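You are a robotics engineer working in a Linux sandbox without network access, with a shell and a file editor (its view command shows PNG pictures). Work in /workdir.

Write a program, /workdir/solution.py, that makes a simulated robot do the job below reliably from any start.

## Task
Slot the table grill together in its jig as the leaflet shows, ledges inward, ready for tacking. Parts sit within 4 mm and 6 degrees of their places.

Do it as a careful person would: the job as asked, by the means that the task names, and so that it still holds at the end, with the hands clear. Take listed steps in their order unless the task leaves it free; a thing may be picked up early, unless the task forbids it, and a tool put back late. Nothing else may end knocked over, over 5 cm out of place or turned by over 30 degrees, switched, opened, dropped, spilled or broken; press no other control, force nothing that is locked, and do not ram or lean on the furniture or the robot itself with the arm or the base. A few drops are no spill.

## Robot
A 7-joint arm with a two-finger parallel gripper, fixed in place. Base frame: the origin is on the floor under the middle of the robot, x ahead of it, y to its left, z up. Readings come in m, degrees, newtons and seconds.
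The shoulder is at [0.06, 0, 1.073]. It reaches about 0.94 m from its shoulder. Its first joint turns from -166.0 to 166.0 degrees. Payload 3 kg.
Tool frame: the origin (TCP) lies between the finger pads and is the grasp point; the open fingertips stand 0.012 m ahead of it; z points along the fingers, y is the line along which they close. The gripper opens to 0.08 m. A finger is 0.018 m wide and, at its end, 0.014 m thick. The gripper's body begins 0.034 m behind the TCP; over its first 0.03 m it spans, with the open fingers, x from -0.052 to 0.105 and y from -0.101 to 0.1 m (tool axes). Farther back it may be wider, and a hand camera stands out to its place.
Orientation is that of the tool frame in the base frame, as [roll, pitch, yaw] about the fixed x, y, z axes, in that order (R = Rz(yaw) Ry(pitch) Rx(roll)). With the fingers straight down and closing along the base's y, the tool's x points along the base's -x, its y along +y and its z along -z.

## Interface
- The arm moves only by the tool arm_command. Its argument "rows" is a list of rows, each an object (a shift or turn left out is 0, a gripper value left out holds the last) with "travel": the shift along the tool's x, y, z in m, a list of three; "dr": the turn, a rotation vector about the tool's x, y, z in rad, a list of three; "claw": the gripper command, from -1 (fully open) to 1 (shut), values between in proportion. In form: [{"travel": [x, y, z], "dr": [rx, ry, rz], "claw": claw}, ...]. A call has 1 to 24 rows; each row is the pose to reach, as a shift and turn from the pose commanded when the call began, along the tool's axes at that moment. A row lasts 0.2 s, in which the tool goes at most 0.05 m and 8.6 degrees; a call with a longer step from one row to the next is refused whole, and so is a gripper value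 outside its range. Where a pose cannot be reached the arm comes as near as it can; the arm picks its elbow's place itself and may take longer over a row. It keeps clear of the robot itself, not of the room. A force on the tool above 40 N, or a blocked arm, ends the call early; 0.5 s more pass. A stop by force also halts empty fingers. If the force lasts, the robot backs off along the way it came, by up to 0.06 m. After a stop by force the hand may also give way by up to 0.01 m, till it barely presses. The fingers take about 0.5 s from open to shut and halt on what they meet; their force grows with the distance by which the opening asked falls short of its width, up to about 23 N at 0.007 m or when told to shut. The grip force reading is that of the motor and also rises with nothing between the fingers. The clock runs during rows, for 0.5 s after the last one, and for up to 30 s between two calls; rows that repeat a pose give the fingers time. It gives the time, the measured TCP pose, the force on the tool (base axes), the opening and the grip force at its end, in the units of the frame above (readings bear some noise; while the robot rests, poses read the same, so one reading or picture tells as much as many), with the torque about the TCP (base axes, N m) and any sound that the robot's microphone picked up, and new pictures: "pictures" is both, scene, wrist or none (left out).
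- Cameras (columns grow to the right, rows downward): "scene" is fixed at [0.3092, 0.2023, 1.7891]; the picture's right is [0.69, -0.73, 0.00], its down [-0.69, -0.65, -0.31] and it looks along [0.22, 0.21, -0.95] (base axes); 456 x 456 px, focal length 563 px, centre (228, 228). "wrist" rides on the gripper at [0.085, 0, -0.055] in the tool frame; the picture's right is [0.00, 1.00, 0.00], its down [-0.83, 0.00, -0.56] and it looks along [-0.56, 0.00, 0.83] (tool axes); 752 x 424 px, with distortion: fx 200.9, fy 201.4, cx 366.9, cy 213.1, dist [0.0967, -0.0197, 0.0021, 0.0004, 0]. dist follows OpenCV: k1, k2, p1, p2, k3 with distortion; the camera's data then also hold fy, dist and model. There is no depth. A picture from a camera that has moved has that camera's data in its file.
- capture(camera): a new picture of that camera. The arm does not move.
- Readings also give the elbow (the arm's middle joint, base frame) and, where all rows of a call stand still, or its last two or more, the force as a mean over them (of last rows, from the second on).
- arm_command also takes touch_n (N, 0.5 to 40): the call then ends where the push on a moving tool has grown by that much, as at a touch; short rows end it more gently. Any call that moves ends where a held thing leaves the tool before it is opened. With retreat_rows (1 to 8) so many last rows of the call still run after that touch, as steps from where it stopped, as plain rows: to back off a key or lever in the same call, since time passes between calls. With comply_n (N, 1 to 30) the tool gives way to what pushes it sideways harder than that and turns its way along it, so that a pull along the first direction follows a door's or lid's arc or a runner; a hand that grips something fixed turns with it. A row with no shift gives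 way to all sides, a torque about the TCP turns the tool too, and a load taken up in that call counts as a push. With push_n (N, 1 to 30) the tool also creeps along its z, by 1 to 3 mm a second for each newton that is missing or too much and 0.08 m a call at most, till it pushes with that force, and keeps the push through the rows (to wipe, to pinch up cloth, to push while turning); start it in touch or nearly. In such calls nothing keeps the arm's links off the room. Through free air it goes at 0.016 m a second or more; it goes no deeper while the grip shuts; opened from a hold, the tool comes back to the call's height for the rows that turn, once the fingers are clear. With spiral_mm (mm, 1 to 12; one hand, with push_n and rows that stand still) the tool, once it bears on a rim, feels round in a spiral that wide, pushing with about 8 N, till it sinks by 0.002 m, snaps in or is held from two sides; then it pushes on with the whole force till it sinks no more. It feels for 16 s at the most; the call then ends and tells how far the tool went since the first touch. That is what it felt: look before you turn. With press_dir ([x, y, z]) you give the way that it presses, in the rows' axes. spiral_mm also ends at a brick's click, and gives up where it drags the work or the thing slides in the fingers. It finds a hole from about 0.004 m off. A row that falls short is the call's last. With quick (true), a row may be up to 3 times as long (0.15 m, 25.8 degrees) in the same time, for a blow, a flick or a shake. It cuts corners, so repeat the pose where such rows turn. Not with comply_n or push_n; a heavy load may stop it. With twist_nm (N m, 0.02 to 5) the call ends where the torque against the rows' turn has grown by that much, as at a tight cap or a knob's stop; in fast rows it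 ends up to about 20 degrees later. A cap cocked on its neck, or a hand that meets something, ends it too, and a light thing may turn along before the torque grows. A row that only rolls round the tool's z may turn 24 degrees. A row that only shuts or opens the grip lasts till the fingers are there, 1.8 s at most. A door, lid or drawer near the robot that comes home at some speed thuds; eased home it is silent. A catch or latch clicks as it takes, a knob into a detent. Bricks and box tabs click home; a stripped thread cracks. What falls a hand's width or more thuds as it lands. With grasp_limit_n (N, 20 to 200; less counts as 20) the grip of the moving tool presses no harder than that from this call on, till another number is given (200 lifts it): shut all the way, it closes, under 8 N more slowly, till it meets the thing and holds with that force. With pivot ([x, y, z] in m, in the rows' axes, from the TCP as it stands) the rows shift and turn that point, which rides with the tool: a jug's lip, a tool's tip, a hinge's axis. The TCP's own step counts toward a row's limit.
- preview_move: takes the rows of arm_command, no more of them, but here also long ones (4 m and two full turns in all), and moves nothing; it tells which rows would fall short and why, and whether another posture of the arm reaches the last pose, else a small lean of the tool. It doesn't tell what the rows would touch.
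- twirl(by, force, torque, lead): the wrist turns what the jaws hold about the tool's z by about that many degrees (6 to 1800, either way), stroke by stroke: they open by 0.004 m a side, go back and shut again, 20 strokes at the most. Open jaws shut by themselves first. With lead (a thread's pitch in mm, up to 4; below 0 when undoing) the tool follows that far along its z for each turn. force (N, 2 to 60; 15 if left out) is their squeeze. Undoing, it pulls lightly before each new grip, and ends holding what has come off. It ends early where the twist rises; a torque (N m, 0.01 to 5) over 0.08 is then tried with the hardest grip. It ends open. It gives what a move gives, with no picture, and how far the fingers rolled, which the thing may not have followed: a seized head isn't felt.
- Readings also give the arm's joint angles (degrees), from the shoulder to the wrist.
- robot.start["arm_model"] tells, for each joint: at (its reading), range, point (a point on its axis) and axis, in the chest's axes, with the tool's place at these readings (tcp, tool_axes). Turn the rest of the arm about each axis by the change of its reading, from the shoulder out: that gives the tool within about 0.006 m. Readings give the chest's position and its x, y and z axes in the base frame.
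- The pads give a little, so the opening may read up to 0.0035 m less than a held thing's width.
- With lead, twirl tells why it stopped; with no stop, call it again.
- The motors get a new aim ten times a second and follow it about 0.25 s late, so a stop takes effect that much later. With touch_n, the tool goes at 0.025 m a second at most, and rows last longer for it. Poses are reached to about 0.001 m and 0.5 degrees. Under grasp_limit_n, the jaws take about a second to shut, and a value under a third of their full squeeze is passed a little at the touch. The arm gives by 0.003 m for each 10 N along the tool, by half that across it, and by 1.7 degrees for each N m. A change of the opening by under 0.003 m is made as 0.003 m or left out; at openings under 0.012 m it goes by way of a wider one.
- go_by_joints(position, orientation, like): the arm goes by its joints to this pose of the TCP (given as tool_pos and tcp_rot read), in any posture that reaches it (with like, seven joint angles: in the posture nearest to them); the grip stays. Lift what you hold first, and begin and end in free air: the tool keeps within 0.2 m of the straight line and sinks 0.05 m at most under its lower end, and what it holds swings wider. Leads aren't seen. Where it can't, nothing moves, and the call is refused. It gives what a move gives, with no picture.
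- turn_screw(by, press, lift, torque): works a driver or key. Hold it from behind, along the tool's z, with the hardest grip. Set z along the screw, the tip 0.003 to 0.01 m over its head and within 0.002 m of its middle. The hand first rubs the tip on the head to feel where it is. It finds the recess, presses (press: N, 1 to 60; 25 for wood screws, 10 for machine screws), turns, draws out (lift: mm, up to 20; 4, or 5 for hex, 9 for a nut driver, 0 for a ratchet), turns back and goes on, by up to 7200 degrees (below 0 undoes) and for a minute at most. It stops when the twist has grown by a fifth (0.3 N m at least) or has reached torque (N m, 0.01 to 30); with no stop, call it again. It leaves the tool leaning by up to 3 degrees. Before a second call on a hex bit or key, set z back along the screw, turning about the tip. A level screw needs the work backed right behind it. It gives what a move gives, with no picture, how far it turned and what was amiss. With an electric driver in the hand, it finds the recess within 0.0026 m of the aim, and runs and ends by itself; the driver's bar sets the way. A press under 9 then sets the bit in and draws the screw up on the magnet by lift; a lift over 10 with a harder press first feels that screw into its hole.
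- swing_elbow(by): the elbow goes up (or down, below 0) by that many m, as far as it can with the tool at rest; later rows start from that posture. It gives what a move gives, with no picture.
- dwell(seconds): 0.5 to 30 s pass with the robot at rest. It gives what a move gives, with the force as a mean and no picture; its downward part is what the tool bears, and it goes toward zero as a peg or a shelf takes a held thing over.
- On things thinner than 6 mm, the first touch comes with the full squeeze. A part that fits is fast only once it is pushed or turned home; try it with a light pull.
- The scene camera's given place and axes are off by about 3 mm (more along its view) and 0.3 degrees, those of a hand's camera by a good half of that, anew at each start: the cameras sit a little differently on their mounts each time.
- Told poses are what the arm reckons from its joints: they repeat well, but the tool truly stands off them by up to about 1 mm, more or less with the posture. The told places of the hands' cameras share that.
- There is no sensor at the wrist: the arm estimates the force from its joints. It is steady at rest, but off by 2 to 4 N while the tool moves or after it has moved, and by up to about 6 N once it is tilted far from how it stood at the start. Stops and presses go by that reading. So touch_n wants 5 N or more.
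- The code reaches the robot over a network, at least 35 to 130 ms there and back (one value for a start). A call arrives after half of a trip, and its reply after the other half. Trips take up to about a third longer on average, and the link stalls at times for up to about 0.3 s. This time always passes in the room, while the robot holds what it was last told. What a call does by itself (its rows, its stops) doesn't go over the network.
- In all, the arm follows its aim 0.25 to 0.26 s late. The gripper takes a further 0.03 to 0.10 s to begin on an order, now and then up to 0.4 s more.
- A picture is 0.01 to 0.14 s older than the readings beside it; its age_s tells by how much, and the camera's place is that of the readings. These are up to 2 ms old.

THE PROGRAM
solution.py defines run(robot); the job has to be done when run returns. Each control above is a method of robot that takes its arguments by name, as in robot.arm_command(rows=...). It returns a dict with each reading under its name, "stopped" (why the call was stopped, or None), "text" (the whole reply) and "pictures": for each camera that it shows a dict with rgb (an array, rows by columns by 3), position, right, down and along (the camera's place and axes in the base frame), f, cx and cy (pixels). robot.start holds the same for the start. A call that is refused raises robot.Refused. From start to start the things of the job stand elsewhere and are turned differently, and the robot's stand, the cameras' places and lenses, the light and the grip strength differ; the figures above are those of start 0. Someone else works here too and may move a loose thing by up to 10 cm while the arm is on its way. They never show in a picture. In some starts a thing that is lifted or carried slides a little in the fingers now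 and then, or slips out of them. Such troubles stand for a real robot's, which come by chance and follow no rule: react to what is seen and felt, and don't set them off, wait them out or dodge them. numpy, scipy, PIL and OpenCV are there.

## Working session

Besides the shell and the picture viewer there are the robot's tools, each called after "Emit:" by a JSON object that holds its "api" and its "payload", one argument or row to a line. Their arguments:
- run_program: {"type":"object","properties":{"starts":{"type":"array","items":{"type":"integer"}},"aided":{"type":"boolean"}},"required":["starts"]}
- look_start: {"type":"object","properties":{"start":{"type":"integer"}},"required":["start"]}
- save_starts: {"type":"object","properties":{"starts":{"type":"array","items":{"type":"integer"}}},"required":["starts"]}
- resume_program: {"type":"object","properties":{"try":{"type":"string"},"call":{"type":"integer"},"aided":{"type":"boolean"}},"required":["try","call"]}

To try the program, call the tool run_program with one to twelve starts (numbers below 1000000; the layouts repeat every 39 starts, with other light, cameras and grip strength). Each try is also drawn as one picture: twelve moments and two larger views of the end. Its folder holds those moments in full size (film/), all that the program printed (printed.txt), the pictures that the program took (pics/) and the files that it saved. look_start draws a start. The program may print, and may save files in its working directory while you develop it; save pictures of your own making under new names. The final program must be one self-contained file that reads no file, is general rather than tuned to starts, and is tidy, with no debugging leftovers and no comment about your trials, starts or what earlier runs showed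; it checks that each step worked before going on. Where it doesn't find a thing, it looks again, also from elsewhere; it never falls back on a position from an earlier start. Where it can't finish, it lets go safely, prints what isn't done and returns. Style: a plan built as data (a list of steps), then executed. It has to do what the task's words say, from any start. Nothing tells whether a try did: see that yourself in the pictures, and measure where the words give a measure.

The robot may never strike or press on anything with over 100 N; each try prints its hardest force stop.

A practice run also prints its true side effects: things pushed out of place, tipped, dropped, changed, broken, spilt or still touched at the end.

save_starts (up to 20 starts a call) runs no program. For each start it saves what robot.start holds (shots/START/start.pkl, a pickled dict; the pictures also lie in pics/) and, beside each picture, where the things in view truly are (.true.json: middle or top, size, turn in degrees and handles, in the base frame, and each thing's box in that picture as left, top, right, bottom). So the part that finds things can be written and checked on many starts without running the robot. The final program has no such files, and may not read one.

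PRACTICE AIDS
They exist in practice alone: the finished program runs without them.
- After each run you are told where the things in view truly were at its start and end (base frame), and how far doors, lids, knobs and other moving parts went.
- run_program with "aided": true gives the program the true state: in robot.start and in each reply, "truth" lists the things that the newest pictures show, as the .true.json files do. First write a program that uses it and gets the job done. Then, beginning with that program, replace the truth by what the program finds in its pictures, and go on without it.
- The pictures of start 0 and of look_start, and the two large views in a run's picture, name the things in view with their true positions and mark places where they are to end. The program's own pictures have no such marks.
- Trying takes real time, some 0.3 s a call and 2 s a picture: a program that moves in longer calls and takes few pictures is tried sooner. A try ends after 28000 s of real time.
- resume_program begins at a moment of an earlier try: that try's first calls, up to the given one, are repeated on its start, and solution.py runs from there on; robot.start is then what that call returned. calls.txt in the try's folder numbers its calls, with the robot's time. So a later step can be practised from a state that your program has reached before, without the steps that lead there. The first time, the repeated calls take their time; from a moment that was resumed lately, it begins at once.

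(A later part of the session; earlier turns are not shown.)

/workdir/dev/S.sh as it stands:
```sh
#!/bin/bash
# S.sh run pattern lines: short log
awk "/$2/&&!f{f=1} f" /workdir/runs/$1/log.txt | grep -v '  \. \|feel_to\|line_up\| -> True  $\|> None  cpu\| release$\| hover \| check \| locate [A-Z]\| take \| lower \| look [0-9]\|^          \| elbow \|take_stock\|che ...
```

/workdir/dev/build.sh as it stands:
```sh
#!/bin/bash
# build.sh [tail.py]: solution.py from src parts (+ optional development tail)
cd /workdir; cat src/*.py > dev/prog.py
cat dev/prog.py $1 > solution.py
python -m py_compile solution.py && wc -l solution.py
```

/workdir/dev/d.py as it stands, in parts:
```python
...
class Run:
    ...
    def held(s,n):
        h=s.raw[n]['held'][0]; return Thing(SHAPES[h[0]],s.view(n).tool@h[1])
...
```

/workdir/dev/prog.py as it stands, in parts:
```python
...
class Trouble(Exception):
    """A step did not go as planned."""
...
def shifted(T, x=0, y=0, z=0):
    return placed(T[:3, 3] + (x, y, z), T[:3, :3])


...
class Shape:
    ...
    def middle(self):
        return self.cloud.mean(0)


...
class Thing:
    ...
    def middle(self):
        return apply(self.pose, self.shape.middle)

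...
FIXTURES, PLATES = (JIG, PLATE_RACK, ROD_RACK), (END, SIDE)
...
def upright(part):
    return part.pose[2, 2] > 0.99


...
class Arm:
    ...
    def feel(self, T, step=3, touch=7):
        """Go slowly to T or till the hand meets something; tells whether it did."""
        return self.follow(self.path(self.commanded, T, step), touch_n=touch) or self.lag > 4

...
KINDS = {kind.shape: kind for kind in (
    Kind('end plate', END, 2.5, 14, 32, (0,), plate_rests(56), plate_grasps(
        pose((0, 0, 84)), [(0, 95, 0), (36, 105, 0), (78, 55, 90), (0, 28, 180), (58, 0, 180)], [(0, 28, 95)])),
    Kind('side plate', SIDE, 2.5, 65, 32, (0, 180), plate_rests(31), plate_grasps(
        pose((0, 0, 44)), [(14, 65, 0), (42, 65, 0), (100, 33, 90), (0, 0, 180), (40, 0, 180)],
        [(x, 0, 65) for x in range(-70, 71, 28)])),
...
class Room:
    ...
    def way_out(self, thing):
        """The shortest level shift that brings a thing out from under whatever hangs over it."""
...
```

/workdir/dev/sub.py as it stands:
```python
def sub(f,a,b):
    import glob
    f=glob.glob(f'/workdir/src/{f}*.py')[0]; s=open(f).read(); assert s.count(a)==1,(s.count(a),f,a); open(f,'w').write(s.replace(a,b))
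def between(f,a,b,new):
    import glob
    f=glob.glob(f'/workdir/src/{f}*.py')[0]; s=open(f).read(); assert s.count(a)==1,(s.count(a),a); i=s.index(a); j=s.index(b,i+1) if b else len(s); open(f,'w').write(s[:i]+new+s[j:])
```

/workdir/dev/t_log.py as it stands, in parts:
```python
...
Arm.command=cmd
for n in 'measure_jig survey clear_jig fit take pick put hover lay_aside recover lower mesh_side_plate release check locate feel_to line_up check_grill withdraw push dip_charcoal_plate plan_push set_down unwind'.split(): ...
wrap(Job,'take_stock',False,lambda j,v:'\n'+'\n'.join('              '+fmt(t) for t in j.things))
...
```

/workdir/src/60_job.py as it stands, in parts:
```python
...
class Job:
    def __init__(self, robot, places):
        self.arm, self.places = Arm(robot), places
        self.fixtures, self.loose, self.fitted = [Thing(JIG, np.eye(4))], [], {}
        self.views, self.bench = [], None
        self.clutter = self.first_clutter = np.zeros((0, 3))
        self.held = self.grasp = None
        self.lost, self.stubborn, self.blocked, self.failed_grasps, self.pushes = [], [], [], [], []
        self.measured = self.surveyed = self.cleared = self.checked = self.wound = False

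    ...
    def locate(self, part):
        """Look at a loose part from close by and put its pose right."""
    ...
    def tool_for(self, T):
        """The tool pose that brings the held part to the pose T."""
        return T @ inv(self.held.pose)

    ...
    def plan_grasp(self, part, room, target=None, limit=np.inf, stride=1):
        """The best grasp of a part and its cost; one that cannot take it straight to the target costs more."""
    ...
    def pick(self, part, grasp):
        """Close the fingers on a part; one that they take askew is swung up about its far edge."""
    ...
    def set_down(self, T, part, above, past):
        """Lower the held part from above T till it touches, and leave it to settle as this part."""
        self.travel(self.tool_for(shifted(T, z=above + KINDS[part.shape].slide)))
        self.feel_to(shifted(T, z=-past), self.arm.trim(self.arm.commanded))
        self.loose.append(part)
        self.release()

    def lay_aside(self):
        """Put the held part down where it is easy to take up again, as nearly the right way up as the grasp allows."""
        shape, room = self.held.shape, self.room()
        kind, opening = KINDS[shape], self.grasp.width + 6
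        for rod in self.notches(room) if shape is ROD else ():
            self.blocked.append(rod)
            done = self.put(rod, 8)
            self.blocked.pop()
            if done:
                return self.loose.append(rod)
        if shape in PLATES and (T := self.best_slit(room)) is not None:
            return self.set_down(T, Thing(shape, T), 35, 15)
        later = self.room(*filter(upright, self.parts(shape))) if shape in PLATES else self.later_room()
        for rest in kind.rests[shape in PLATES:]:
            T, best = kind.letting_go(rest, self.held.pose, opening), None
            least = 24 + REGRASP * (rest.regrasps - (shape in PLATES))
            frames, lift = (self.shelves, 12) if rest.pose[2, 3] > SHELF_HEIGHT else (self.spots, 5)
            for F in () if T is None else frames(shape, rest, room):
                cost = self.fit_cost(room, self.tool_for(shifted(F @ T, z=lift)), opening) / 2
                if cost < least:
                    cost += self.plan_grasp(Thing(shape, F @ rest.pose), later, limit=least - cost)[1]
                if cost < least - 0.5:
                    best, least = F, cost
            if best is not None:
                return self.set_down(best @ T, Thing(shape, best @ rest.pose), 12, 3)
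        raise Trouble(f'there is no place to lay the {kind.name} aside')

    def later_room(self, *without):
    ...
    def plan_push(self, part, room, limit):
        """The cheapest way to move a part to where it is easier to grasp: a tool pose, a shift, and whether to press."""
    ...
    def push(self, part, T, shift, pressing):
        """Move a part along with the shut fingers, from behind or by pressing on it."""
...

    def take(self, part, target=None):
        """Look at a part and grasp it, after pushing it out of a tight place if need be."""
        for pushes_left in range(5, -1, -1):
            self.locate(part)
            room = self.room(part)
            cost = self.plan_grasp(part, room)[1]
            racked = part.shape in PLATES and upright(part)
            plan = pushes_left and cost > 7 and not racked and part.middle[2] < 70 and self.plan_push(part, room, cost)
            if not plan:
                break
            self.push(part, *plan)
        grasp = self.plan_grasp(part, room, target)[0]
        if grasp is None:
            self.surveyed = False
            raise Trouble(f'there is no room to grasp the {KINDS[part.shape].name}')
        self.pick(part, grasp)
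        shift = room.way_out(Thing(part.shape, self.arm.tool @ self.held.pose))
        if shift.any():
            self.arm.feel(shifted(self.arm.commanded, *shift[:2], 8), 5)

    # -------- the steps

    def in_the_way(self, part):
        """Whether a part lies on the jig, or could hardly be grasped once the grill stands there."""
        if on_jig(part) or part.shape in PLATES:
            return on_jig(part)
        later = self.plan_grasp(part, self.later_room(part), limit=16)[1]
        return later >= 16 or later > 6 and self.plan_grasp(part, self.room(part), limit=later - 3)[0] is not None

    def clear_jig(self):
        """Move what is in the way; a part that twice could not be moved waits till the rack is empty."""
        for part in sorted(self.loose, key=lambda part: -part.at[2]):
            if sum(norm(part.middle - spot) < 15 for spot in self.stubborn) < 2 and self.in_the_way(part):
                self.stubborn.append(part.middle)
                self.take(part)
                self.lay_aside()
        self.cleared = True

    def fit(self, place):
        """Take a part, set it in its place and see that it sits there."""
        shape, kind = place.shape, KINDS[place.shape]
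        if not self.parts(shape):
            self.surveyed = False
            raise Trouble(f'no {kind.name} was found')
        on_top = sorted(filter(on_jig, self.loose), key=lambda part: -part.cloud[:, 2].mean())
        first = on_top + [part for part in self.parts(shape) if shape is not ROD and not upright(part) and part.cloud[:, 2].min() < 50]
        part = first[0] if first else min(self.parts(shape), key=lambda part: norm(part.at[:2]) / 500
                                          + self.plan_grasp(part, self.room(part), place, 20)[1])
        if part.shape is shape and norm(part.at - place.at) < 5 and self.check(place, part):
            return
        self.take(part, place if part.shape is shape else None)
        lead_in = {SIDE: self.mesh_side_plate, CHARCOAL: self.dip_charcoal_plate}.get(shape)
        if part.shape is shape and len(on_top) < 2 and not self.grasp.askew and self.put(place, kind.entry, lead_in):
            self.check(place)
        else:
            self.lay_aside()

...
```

View /workdir/v/a.png

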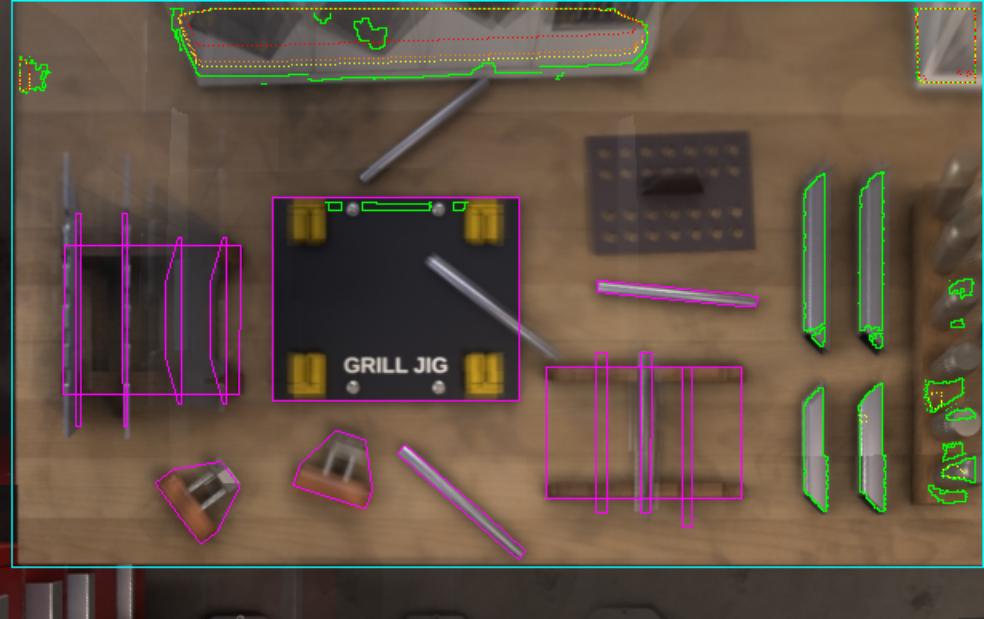

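```bash
cd /workdir/dev; cat > a_.py <<'EOF'
from sub import *
between('60','    def take(self, part','    # -------- the steps','''    def loosen(self, part):
        """Look at a part, and push it out of a tight place if need be."""
        for pushes_left in range(5, -1, -1):
            self.locate(part)
            room = self.room(part)
            cost = self.plan_grasp(part, room)[1]
            racked = part.shape in PLATES and upright(part)
            plan = pushes_left and cost > 7 and not racked and part.middle[2] < 70 and self.plan_push(part, room, cost)
            if not plan:
                return
            self.push(part, *plan)

    def take(self, part, target=None):
        """Grasp a part and draw it out from under whatever hangs over it."""
        room = self.room(part)
        grasp = self.plan_grasp(part, room, target)[0]
        if grasp is None:
            self.surveyed = False
            raise Trouble(f'there is no room to grasp the {KINDS[part.shape].name}')
        self.pick(part, grasp)
        shift = room.way_out(Thing(part.shape, self.arm.tool @ self.held.pose))
        self.origin = Thing(part.shape, shifted(self.arm.tool @ self.held.pose, *shift))
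        if shift.any():
            self.arm.feel(shifted(self.arm.commanded, *shift[:2], 8), 5)

''')
sub('60','''                self.stubborn.append(part.middle)
                self.take(part)
                self.lay_aside()
''','''                self.stubborn.append(part.middle)
                self.loosen(part)
                if self.in_the_way(part):
                    self.take(part)
                    self.lay_aside()
''')
sub('60','''        self.take(part, place if part.shape is shape else None)
''','''        self.loosen(part)
        self.take(part, place if part.shape is shape else None)
''')
sub('60','''        raise Trouble(f'there is no place to lay the {kind.name} aside')
''','''        self.failed_grasps.append(self.tool_for(self.origin.pose))
        self.set_down(self.origin.pose, self.origin, 12, 3)
''')
sub('60','''"""Put the held part down where it is easy to take up again, as nearly the right way up as the grasp allows."""''',
'''"""Put the held part where it is easy to take up again and most nearly upright, or else back where it was."""''')
sub('60',"self.held = self.grasp = None","self.held = self.grasp = self.origin = None")
EOF
python a_.py; sed -i "s/clear_jig fit take pick/clear_jig fit loosen take pick/" t_log.py; sed -i 's/| take \\|/| take \\| loosen \\|/' S.sh; ./build.sh dev/t_log.py
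```

```text
2411 solution.py
```

Emit:
{"api": "run_program", "payload": {
  "starts": [437,404,407,408,409,410,412,414,416,426]
}}

```text
start 437: the program ran to its end; ended at 691 s after 316 calls; force stops 1, the hardest at 40 N; side effects: none; picture: runs/043_start437/film.png
truly, at the start (base frame, m): end plate middle [0.705, 0.099, 0.798], turned 0.0 degrees; side plate middle [0.705, 0.187, 0.778], turned 0.0 degrees; grill handle middle [0.568, -0.057, 0.752], turned 162.0 degrees; end plate middle [0.705, 0.056, 0.798], turned 0.0 degrees; side plate middle [0.705, 0.144, 0.778], turned 0.0 degrees; grill handle middle [0.541, 0.07, 0.752], turned 127.0 degrees; charcoal plate middle [0.828, -0.369, 0.754], turned -87.0 degrees; grill rod middle [0.729, -0.374, 0.745], turned -95.0 degrees; grill rod middle [0.883, -0.137, 0.745], turned -51.0 degrees; grill rod middle [0.6, -0.345, 0.76], turned 0.0 degrees; grill rod middle [0.534, -0.172, 0.745], turned 49.0 degrees; grill rod middle [0.715, -0.201, 0.753], turned 53.0 degrees
truly, at the end (base frame, m): end plate middle [0.725, -0.036, 0.8], turned 180.0 degrees; side plate middle [0.665, -0.11, 0.82], turned 90.0 degrees; grill handle middle [0.725, -0.214, 0.84], turned -90.0 degrees; end plate middle [0.725, -0.184, 0.8], turned 0.0 degrees; side plate middle [0.785, -0.11, 0.82], turned 90.0 degrees; grill handle middle [0.725, -0.005, 0.84], turned 90.0 degrees; charcoal plate middle [0.725, -0.112, 0.807], turned 90.0 degrees; grill rod middle [0.725, -0.082, 0.849], turned 180.0 degrees; grill rod middle [0.726, -0.166, 0.849], turned 180.0 degrees; grill rod middle [0.725, -0.11, 0.849], turned 0.0 degrees; grill rod middle [0.725, -0.054, 0.849], turned 0.0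 degrees; grill rod middle [0.726, -0.138, 0.849], turned 0.0 degrees; leaflet middle [1.028, -0.132, 0.873], turned -88.0 degrees; long mitred tube middle [0.76, -0.502, 0.75], turned 0.0 degrees; short mitred tube middle [0.585, -0.502, 0.75], turned 0.0 degrees
The grill is slotted together.
time 691.3 cpu 144 views 77 calls 315

start 404: the program ran to its end; ended at 774 s after 366 calls; force stops 1, the hardest at 40 N; side effects: none; picture: runs/043_start404/film.png
truly, at the start (base frame, m): end plate middle [0.505, 0.049, 0.798], turned 0.0 degrees; side plate middle [0.505, 0.137, 0.778], turned 0.0 degrees; grill handle middle [0.369, -0.06, 0.752], turned 107.0 degrees; end plate middle [0.505, 0.006, 0.798], turned 0.0 degrees; side plate middle [0.505, 0.094, 0.778], turned 0.0 degrees; grill handle middle [0.357, -0.253, 0.752], turned -20.0 degrees; charcoal plate middle [0.612, -0.392, 0.754], turned -68.0 degrees; grill rod middle [0.492, -0.188, 0.753], turned 0.0 degrees; grill rod middle [0.57, -0.126, 0.753], turned -22.0 degrees; grill rod middle [0.4, -0.395, 0.76], turned 0.0 degrees; grill rod middle [0.4, -0.435, 0.76], turned 0.0 degrees; grill rod middle [0.466, -0.512, 0.745], turned -6.0 degrees; short mitred tube middle [0.385, -0.552, 0.75], turned 0.0 degrees
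truly, at the end (base frame, m): end plate middle [0.525, -0.086, 0.801], turned 180.0 degrees; side plate middle [0.586, -0.16, 0.82], turned 90.0 degrees; grill handle middle [0.525, -0.055, 0.84], turned 90.0 degrees; end plate middle [0.525, -0.234, 0.801], turned 0.0 degrees; side plate middle [0.465, -0.16, 0.82], turned 90.0 degrees; grill handle middle [0.525, -0.265, 0.84], turned -90.0 degrees; charcoal plate middle [0.525, -0.161, 0.807], turned 90.0 degrees; grill rod middle [0.525, -0.188, 0.849], turned 0.0 degrees; grill rod middle [0.525, -0.132, 0.849], turned 180.0 degrees; grill rod middle [0.526, -0.216, 0.849], turned 0.0 degrees; grill rod middle [0.525, -0.16, 0.849], turned 0.0 degrees; grill rod middle [0.526, -0.104, 0.849], turned 0.0 degrees; leaflet middle [0.845, -0.257, 0.873], turned -92.0 degrees; long mitred tube middle [0.56, -0.552, 0.75], turned 0.0 degrees; short mitred tube middle [0.385, -0.552, 0.75], turned 0.0 degrees
fit the left handle: the fingers missed the handle
The grill is slotted together.
time 773.7 cpu 132 views 89 calls 365

start 407: the program ran to its end; ended at 783 s after 352 calls; force stops 1, the hardest at 53 N; side effects: none; picture: runs/043_start407/film.png
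truly, at the start (base frame, m): end plate middle [0.505, 0.049, 0.798], turned 0.0 degrees; side plate middle [0.505, 0.137, 0.778], turned 0.0 degrees; grill handle middle [0.356, -0.004, 0.752], turned 113.0 degrees; end plate middle [0.505, 0.006, 0.798], turned 0.0 degrees; side plate middle [0.505, 0.094, 0.778], turned 0.0 degrees; grill handle middle [0.344, -0.112, 0.752], turned 72.0 degrees; charcoal plate middle [0.602, -0.406, 0.754], turned 86.0 degrees; grill rod middle [0.288, -0.304, 0.745], turned 86.0 degrees; grill rod middle [0.415, -0.352, 0.748], turned -119.0 degrees; grill rod middle [0.566, -0.16, 0.753], turned 159.0 degrees; grill rod middle [0.492, -0.54, 0.745], turned 5.0 degrees; grill rod middle [0.4, -0.475, 0.76], turned 0.0 degrees; leaflet middle [0.825, -0.238, 0.873], turned -100.0 degrees
truly, at the end (base frame, m): end plate middle [0.525, -0.086, 0.8], turned 180.0 degrees; side plate middle [0.585, -0.16, 0.82], turned 90.0 degrees; grill handle middle [0.525, -0.265, 0.84], turned -90.0 degrees; end plate middle [0.525, -0.234, 0.8], turned 0.0 degrees; side plate middle [0.465, -0.16, 0.82], turned 90.0 degrees; grill handle middle [0.525, -0.055, 0.84], turned 90.0 degrees; charcoal plate middle [0.526, -0.16, 0.807], turned 90.0 degrees; grill rod middle [0.525, -0.133, 0.849], turned 180.0 degrees; grill rod middle [0.526, -0.16, 0.849], turned 0.0 degrees; grill rod middle [0.526, -0.188, 0.849], turned 0.0 degrees; grill rod middle [0.525, -0.104, 0.849], turned 0.0 degrees; grill rod middle [0.525, -0.216, 0.849], turned 0.0 degrees; leaflet middle [0.825, -0.238, 0.873], turned -100.0 degrees; long mitred tube middle [0.549, -0.562, 0.75], turned 0.0 degrees; short mitred tube middle [0.374, -0.562, 0.75], turned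 0.0 degrees
fit the near side plate: the arm was stopped (stopped in row 8: the force on the tool passed its limit at 53 N (the readings are from after the stop); the commanded pose is now the measured one)
The grill is slotted together.
time 782.5 cpu 159 views 87 calls 351

start 408: the program ran to its end; ended at 622 s after 237 calls; force stops 0; side effects: none; picture: runs/043_start408/film.png
truly, at the start (base frame, m): end plate middle [0.322, 0.604, 0.798], turned 45.0 degrees; side plate middle [0.26, 0.666, 0.778], turned 45.0 degrees; grill handle middle [0.315, 0.41, 0.752], turned 23.0 degrees; end plate middle [0.353, 0.573, 0.798], turned 45.0 degrees; side plate middle [0.291, 0.636, 0.778], turned 45.0 degrees; grill handle middle [0.406, 0.291, 0.752], turned -168.0 degrees; charcoal plate middle [0.677, 0.341, 0.754], turned -65.0 degrees; grill rod middle [0.506, 0.272, 0.76], turned 45.0 degrees; grill rod middle [0.488, 0.461, 0.753], turned 175.0 degrees; grill rod middle [0.562, 0.216, 0.76], turned 45.0 degrees; grill rod middle [0.59, 0.187, 0.76], turned 45.0 degrees; grill rod middle [0.725, 0.21, 0.745], turned -146.0 degrees; short mitred tube middle [0.693, 0.129, 0.75], turned 47.0 degrees
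truly, at the end (base frame, m): end plate middle [0.432, 0.523, 0.8], turned -135.0 degrees; side plate middle [0.26, 0.666, 0.778], turned 45.0 degrees; grill handle middle [0.315, 0.41, 0.752], turned 23.0 degrees; end plate middle [0.535, 0.42, 0.8], turned 45.0 degrees; side plate middle [0.446, 0.432, 0.854], turned 135.0 degrees; grill handle middle [0.406, 0.291, 0.752], turned -168.0 degrees; charcoal plate middle [0.677, 0.341, 0.754], turned -65.0 degrees; grill rod middle [0.506, 0.272, 0.76], turned 45.0 degrees; grill rod middle [0.534, 0.243, 0.76], turned 45.0 degrees; grill rod middle [0.562, 0.216, 0.76], turned 45.0 degrees; grill rod middle [0.59, 0.187, 0.76], turned 45.0 degrees; grill rod middle [0.725, 0.21, 0.745], turned -146.0 degrees; leaflet middle [0.772, 0.571, 0.873], turned -46.0 degrees
fit the far side plate: the part slipped out of the fingers
fit the far side plate: the arm does not reach that far
fit the far side plate: the arm does not reach that far
fit the far side plate: the arm does not reach that far
fit the far side plate: the arm does not reach that far
fit the far side plate: the arm does not reach that far
fit the far side plate: the arm does not reach that far
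fit the far side plate: the arm does not reach that far
fit the far side plate: the arm does not reach that far
fit the far side plate: the arm does not reach that far
fit the far side plate: the arm does not reach that far
fit the far side plate: the arm does not reach that far
fit the far side plate: the arm does not reach that far
Not done: fit the far side plate, fit the near side plate, fit the charcoal plate, fit rod 1, fit rod 2, fit rod 3, fit rod 4, fit rod 5, fit the right handle, fit the left handle, check the grill
time 622.3 cpu 199 views 73 calls 224

start 409: the program ran to its end; ended at 616 s after 289 calls; force stops 0; side effects: none; picture: runs/043_start409/film.png
truly, at the start (base frame, m): end plate middle [0.605, 0.049, 0.798], turned 0.0 degrees; side plate middle [0.605, 0.137, 0.778], turned 0.0 degrees; grill handle middle [0.45, -0.098, 0.752], turned -62.0 degrees; end plate middle [0.605, 0.006, 0.798], turned 0.0 degrees; side plate middle [0.605, 0.094, 0.778], turned 0.0 degrees; grill handle middle [0.456, -0.232, 0.752], turned 93.0 degrees; charcoal plate middle [0.709, -0.413, 0.754], turned 179.0 degrees; grill rod middle [0.5, -0.315, 0.76], turned 0.0 degrees; grill rod middle [0.5, -0.355, 0.76], turned 0.0 degrees; grill rod middle [0.5, -0.395, 0.76], turned 0.0 degrees; grill rod middle [0.559, -0.504, 0.745], turned -7.0 degrees; grill rod middle [0.645, -0.157, 0.753], turned -74.0 degrees; short mitred tube middle [0.485, -0.552, 0.75], turned 0.0 degrees; short mitred tube middle [0.485, -0.604, 0.75], turned 0.0 degrees; locating peg middle [0.455, -0.665, 0.772], turned -90.0 degrees; locating peg middle [0.503, -0.665, 0.772], turned -90.0 degrees
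truly, at the end (base frame, m): end plate middle [0.625, -0.086, 0.8], turned 180.0 degrees; side plate middle [0.565, -0.16, 0.82], turned 90.0 degrees; grill handle middle [0.625, -0.055, 0.84], turned 90.0 degrees; end plate middle [0.625, -0.234, 0.8], turned 0.0 degrees; side plate middle [0.685, -0.16, 0.82], turned 90.0 degrees; grill handle middle [0.625, -0.265, 0.84], turned -90.0 degrees; charcoal plate middle [0.625, -0.16, 0.807], turned 90.0 degrees; grill rod middle [0.625, -0.216, 0.849], turned 0.0 degrees; grill rod middle [0.626, -0.188, 0.849], turned 0.0 degrees; grill rod middle [0.626, -0.16, 0.849], turned 0.0 degrees; grill rod middle [0.624, -0.104, 0.849], turned 0.0 degrees; grill rod middle [0.625, -0.132, 0.849], turned 180.0 degrees; leaflet middle [0.926, -0.068, 0.873], turned -82.0 degrees; long mitred tube middle [0.66, -0.552, 0.75], turned 0.0 degrees; short mitred tube middle [0.485, -0.552, 0.75], turned 0.0 degrees
The grill is slotted together.
time 616.0 cpu 115 views 72 calls 288

start 410: the program ran to its end; ended at 758 s after 356 calls; force stops 1, the hardest at 40 N; side effects: none; picture: runs/043_start410/film.png
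truly, at the start (base frame, m): end plate middle [0.605, 0.049, 0.798], turned 0.0 degrees; side plate middle [0.605, 0.137, 0.778], turned 0.0 degrees; grill handle middle [0.472, 0.024, 0.752], turned 18.0 degrees; end plate middle [0.605, 0.006, 0.798], turned 0.0 degrees; side plate middle [0.605, 0.094, 0.778], turned 0.0 degrees; grill handle middle [0.445, -0.214, 0.752], turned -73.0 degrees; charcoal plate middle [0.727, -0.395, 0.754], turned 177.0 degrees; grill rod middle [0.617, -0.342, 0.749], turned -88.0 degrees; grill rod middle [0.749, -0.235, 0.75], turned -58.0 degrees; grill rod middle [0.41, -0.452, 0.745], turned -80.0 degrees; grill rod middle [0.597, -0.498, 0.745], turned -1.0 degrees; grill rod middle [0.599, -0.174, 0.753], turned 152.0 degrees; short mitred tube middle [0.485, -0.552, 0.75], turned 0.0 degrees; short mitred tube middle [0.485, -0.604, 0.75], turned 0.0 degrees; locating peg middle [0.455, -0.665, 0.772], turned -90.0 degrees; locating peg middle [0.503, -0.665, 0.772], turned -90.0 degrees
truly, at the end (base frame, m): end plate middle [0.625, -0.086, 0.8], turned -180.0 degrees; side plate middle [0.565, -0.16, 0.82], turned 90.0 degrees; grill handle middle [0.626, -0.055, 0.84], turned 90.0 degrees; end plate middle [0.625, -0.234, 0.8], turned 0.0 degrees; side plate middle [0.685, -0.16, 0.82], turned 90.0 degrees; grill handle middle [0.625, -0.265, 0.84], turned -90.0 degrees; charcoal plate middle [0.626, -0.162, 0.807], turned 90.0 degrees; grill rod middle [0.626, -0.216, 0.849], turned -180.0 degrees; grill rod middle [0.625, -0.188, 0.849], turned -180.0 degrees; grill rod middle [0.625, -0.132, 0.849], turned -180.0 degrees; grill rod middle [0.625, -0.104, 0.849], turned 0.0 degrees; grill rod middle [0.625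, -0.16, 0.849], turned 0.0 degrees; leaflet middle [0.938, -0.071, 0.873], turned -87.0 degrees; long mitred tube middle [0.66, -0.552, 0.75], turned 0.0 degrees; short mitred tube middle [0.485, -0.552, 0.75], turned 0.0 degrees
fit the left end plate: the part slipped out of the fingers
The grill is slotted together.
time 757.5 cpu 163 views 94 calls 355

start 412: the program ran to its end; ended at 718 s after 321 calls; force stops 0; side effects: none; picture: runs/043_start412/film.png
truly, at the start (base frame, m): end plate middle [0.322, 0.675, 0.798], turned 45.0 degrees; side plate middle [0.26, 0.737, 0.778], turned 45.0 degrees; grill handle middle [0.315, 0.47, 0.752], turned 131.0 degrees; end plate middle [0.353, 0.644, 0.798], turned 45.0 degrees; side plate middle [0.291, 0.706, 0.778], turned 45.0 degrees; grill handle middle [0.227, 0.566, 0.752], turned 141.0 degrees; charcoal plate middle [0.728, 0.411, 0.754], turned -32.0 degrees; grill rod middle [0.532, 0.527, 0.753], turned -76.0 degrees; grill rod middle [0.586, 0.635, 0.749], turned -81.0 degrees; grill rod middle [0.42, 0.393, 0.745], turned 143.0 degrees; grill rod middle [0.59, 0.258, 0.76], turned 45.0 degrees; grill rod middle [0.664, 0.245, 0.745], turned 52.0 degrees
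truly, at the end (base frame, m): end plate middle [0.432, 0.593, 0.801], turned -135.0 degrees; side plate middle [0.442, 0.498, 0.82], turned 135.0 degrees; grill handle middle [0.41, 0.615, 0.84], turned 135.0 degrees; end plate middle [0.537, 0.489, 0.8], turned 45.0 degrees; side plate middle [0.527, 0.583, 0.82], turned 135.0 degrees; grill handle middle [0.558, 0.467, 0.84], turned -45.0 degrees; charcoal plate middle [0.485, 0.542, 0.807], turned -45.0 degrees; grill rod middle [0.485, 0.541, 0.849], turned -135.0 degrees; grill rod middle [0.505, 0.521, 0.849], turned 45.0 degrees; grill rod middle [0.524, 0.501, 0.849], turned 45.0 degrees; grill rod middle [0.465, 0.56, 0.849], turned 45.0 degrees; grill rod middle [0.444, 0.58, 0.849], turned 45.0 degrees; leaflet middle [0.724, 0.731, 0.873], turned -45.0 degrees; long mitred tube middle [0.786, 0.288, 0.75], turned 45.0 degrees; short mitred tube middle [0.663, 0.165, 0.75], turned 45.0 degrees
The grill is slotted together.
time 717.8 cpu 131 views 78 calls 320

start 414: the program ran to its end; ended at 904 s after 379 calls; force stops 0; side effects: none; picture: runs/043_start414/film.png
truly, at the start (base frame, m): end plate middle [0.252, 0.604, 0.798], turned 45.0 degrees; side plate middle [0.19, 0.666, 0.778], turned 45.0 degrees; grill handle middle [0.227, 0.427, 0.752], turned 115.0 degrees; end plate middle [0.282, 0.573, 0.798], turned 45.0 degrees; side plate middle [0.22, 0.636, 0.778], turned 45.0 degrees; grill handle middle [0.312, 0.331, 0.752], turned -115.0 degrees; charcoal plate middle [0.636, 0.305, 0.754], turned 135.0 degrees; grill rod middle [0.606, 0.078, 0.745], turned 47.0 degrees; grill rod middle [0.389, 0.185, 0.745], turned -45.0 degrees; grill rod middle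 [0.47, 0.43, 0.753], turned -18.0 degrees; grill rod middle [0.52, 0.187, 0.76], turned 45.0 degrees; grill rod middle [0.548, 0.159, 0.76], turned 45.0 degrees
truly, at the end (base frame, m): end plate middle [0.362, 0.523, 0.8], turned -135.0 degrees; side plate middle [0.371, 0.428, 0.82], turned 135.0 degrees; grill handle middle [0.488, 0.396, 0.84], turned -45.0 degrees; end plate middle [0.466, 0.418, 0.8], turned 45.0 degrees; side plate middle [0.456, 0.512, 0.82], turned 135.0 degrees; grill handle middle [0.34, 0.544, 0.84], turned 135.0 degrees; charcoal plate middle [0.414, 0.47, 0.807], turned 135.0 degrees; grill rod middle [0.374, 0.51, 0.849], turned 45.0 degrees; grill rod middle [0.394, 0.49, 0.849], turned -135.0 degrees; grill rod middle [0.434, 0.45, 0.849], turned -135.0 degrees; grill rod middle [0.414, 0.469, 0.849], turned 45.0 degrees; grill rod middle [0.453, 0.43, 0.849], turned 45.0 degrees; leaflet middle [0.579, 0.639, 0.873], turned -49.0 degrees; long mitred tube middle [0.716, 0.218, 0.75], turned 45.0 degrees; short mitred tube middle [0.592, 0.094, 0.75], turned 45.0 degrees
fit rod 4: the fingers missed the rod
fit rod 5: the fingers met something on their way down
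fit rod 5: the fingers met something on their way down
fit rod 5: the fingers met something on their way down
fit rod 5: the fingers met something on their way down
The grill is slotted together.
time 903.9 cpu 253 views 94 calls 378

start 416: the program ran to its end; ended at 763 s after 358 calls; force stops 0; side effects: none; picture: runs/043_start416/film.png
truly, at the start (base frame, m): end plate middle [0.322, 0.604, 0.798], turned 45.0 degrees; side plate middle [0.26, 0.666, 0.778], turned 45.0 degrees; grill handle middle [0.245, 0.475, 0.752], turned -55.0 degrees; end plate middle [0.353, 0.573, 0.798], turned 45.0 degrees; side plate middle [0.291, 0.636, 0.778], turned 45.0 degrees; grill handle middle [0.367, 0.342, 0.752], turned -92.0 degrees; charcoal plate middle [0.738, 0.333, 0.754], turned 121.0 degrees; grill rod middle [0.473, 0.151, 0.745], turned 135.0 degrees; grill rod middle [0.499, 0.467, 0.753], turned 104.0 degrees; grill rod middle [0.562, 0.216, 0.76], turned 45.0 degrees; grill rod middle [0.59, 0.187, 0.76], turned 45.0 degrees; grill rod middle [0.653, 0.155, 0.745], turned 37.0 degrees
truly, at the end (base frame, m): end plate middle [0.432, 0.523, 0.801], turned -135.0 degrees; side plate middle [0.442, 0.428, 0.82], turned 135.0 degrees; grill handle middle [0.41, 0.544, 0.84], turned 135.0 degrees; end plate middle [0.537, 0.418, 0.801], turned 45.0 degrees; side plate middle [0.527, 0.513, 0.82], turned 135.0 degrees; grill handle middle [0.559, 0.396, 0.84], turned -45.0 degrees; charcoal plate middle [0.485, 0.47, 0.807], turned 135.0 degrees; grill rod middle [0.465, 0.49, 0.849], turned 45.0 degrees; grill rod middle [0.524, 0.43, 0.849], turned 45.0 degrees; grill rod middle [0.505, 0.45, 0.849], turned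 45.0 degrees; grill rod middle [0.485, 0.47, 0.849], turned 45.0 degrees; grill rod middle [0.445, 0.51, 0.849], turned 45.0 degrees; leaflet middle [0.621, 0.707, 0.873], turned -52.0 degrees; long mitred tube middle [0.786, 0.218, 0.75], turned 45.0 degrees; short mitred tube middle [0.663, 0.094, 0.75], turned 45.0 degrees
fit rod 5: the part slipped out of the fingers
fit the right handle: the fingers missed the handle
The grill is slotted together.
time 762.5 cpu 155 views 95 calls 357

start 426: the program ran to its end; ended at 719 s after 325 calls; force stops 0; side effects: none; picture: runs/043_start426/film.png
truly, at the start (base frame, m): end plate middle [0.216, 0.498, 0.798], turned 45.0 degrees; side plate middle [0.154, 0.56, 0.778], turned 45.0 degrees; grill handle middle [0.122, 0.362, 0.752], turned -133.0 degrees; end plate middle [0.247, 0.467, 0.798], turned 45.0 degrees; side plate middle [0.185, 0.53, 0.778], turned 45.0 degrees; grill handle middle [0.293, 0.203, 0.752], turned -124.0 degrees; charcoal plate middle [0.562, 0.232, 0.754], turned -45.0 degrees; grill rod middle [0.438, 0.331, 0.753], turned 85.0 degrees; grill rod middle [0.386, 0.185, 0.745], turned -33.0 degrees; grill rod middle [0.623, 0.129, 0.745], turned 44.0 degrees; grill rod middle [0.426, 0.026, 0.745], turned 144.0 degrees; grill rod middle [0.249, 0.163, 0.745], turned -49.0 degrees; locating peg middle [0.615, -0.113, 0.772], turned -45.0 degrees; short mitred tube middle [0.556, -0.012, 0.75], turned 45.0 degrees; locating peg middle [0.649, -0.079, 0.772], turned -45.0 degrees; short mitred tube middle [0.593, -0.049, 0.75], turned 45.0 degrees
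truly, at the end (base frame, m): end plate middle [0.326, 0.416, 0.8], turned -135.0 degrees; side plate middle [0.336, 0.322, 0.82], turned 135.0 degrees; grill handle middle [0.452, 0.29, 0.84], turned -45.0 degrees; end plate middle [0.431, 0.312, 0.8], turned 45.0 degrees; side plate middle [0.421, 0.407, 0.82], turned 135.0 degrees; grill handle middle [0.304, 0.438, 0.84], turned 135.0 degrees; charcoal plate middle [0.379, 0.363, 0.807], turned 135.0 degrees; grill rod middle [0.418, 0.324, 0.849], turned 45.0 degrees; grill rod middle [0.379, 0.364, 0.849], turned 46.0 degrees; grill rod middle [0.398, 0.344, 0.849], turned 45.0 degrees; grill rod middle [0.359, 0.384, 0.849], turned 45.0 degrees; grill rod middle [0.338, 0.403, 0.849], turned 45.0 degrees; leaflet middle [0.618, 0.472, 0.873], turned -35.0 degrees; long mitred tube middle [0.68, 0.112, 0.75], turned 45.0 degrees; short mitred tube middle [0.556, -0.012, 0.75], turned 45.0 degrees
The grill is slotted together.
time 719.2 cpu 155 views 84 calls 324
```

```bash
cd /workdir; ls; ls runs | tail -15; wc -l src/*; dev/S.sh 043_start408 'left the tool' 60
```

```text
__pycache__
dev
pics
runs
shots
solution.py
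src
src_v1
src_v2
src_v3
start0
v
042_start399
042_start401
042_start403
042_start427
042_start428
043_start404
043_start407
043_start408
043_start409
043_start410
043_start412
043_start414
043_start416
043_start426
043_start437
   289 src/10_geometry.py
   234 src/20_views.py
   371 src/30_find.py
   215 src/35_volume.py
   195 src/40_arm.py
   298 src/50_grasps.py
   718 src/60_job.py
  2320 total
229 STOP r 12: the held thing left the tool tool(-2 197 148 | 50 0 -0) F [0.7, 0.0, 1.3] gap 0 []
282 strays SIDE [ -2 198.1] [SIDE(0 214 30 | -140 0 -90)s0.75, SIDE(0 214 30 | -140 0 -90)s0.75]
320 pick SIDE(0 214 30 | -140 0 -90)s0.75 G(11 -13 32 | -10 0 90) o80 w65 a0 c11.5
346 put -> False 
346 set_down (-86 0 115 | -90 0 -90) SIDE(-86 0 115 | -90 0 -90)s0.00 12 3
387 pick SIDE(-86 0 115 | -90 0 -90)s0.00 G(-14 -1 53 | 0 0 40) o26 w3 a40 c8.7
396 pick !! Wound the arm does not reach that far
396 unwind
406 pick SIDE(-86 0 115 | -90 0 -90)s0.00 G(14 -1 53 | 0 0 40) o26 w3 a40 c8.7
414 pick !! Wound the arm does not reach that far
414 unwind
425 pick SIDE(-86 0 115 | -90 0 -90)s0.00 G(14 -1 53 | 180 0 -40) o26 w3 a40 c8.7
433 pick !! Wound the arm does not reach that far
433 unwind
443 pick SIDE(-86 0 115 | -90 0 -90)s0.00 G(-14 -1 53 | 180 0 -40) o26 w3 a40 c8.7
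452 pick !! Wound the arm does not reach that far
452 unwind
463 pick SIDE(-86 0 115 | -90 0 -90)s0.00 G(-42 -1 53 | 0 0 40) o26 w3 a40 c10.1
472 pick !! Wound the arm does not reach that far
472 unwind
482 pick SIDE(-86 0 115 | -90 0 -90)s0.00 G(-42 -1 53 | 180 0 -40) o26 w3 a40 c10.1
491 pick !! Wound the arm does not reach that far
491 unwind
502 pick SIDE(-86 1 115 | -90 0 -90)s0.00 G(45 -1 53 | 180 15 -40) o26 w3 a40 c10.7
513 pick !! Wound the arm does not reach that far
513 unwind
524 pick SIDE(-86 0 115 | -90 0 -90)s0.00 G(45 -1 53 | 0 -15 40) o26 w3 a40 c10.7
533 pick !! Wound the arm does not reach that far
533 unwind
543 pick SIDE(-86 0 115 | -90 0 -90)s0.00 G(17 -1 53 | 180 15 -40) o26 w3 a40 c9.3
555 pick !! Wound the arm does not reach that far
555 unwind
566 pick SIDE(-86 1 115 | -90 0 -90)s0.00 G(17 -1 53 | 0 -15 40) o26 w3 a40 c9.3
576 pick !! Wound the arm does not reach that far
576 unwind
586 pick SIDE(-86 0 114 | -90 0 -90)s0.00 G(-11 -1 53 | 0 -15 40) o26 w3 a40 c9.3
595 pick !! Wound the arm does not reach that far
595 unwind
606 pick SIDE(-86 1 115 | -90 0 -90)s0.00 G(-11 -1 53 | 180 15 -40) o26 w3 a40 c9.3
617 pick !! Wound the arm does not reach that far
617 unwind
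621 withdraw
```

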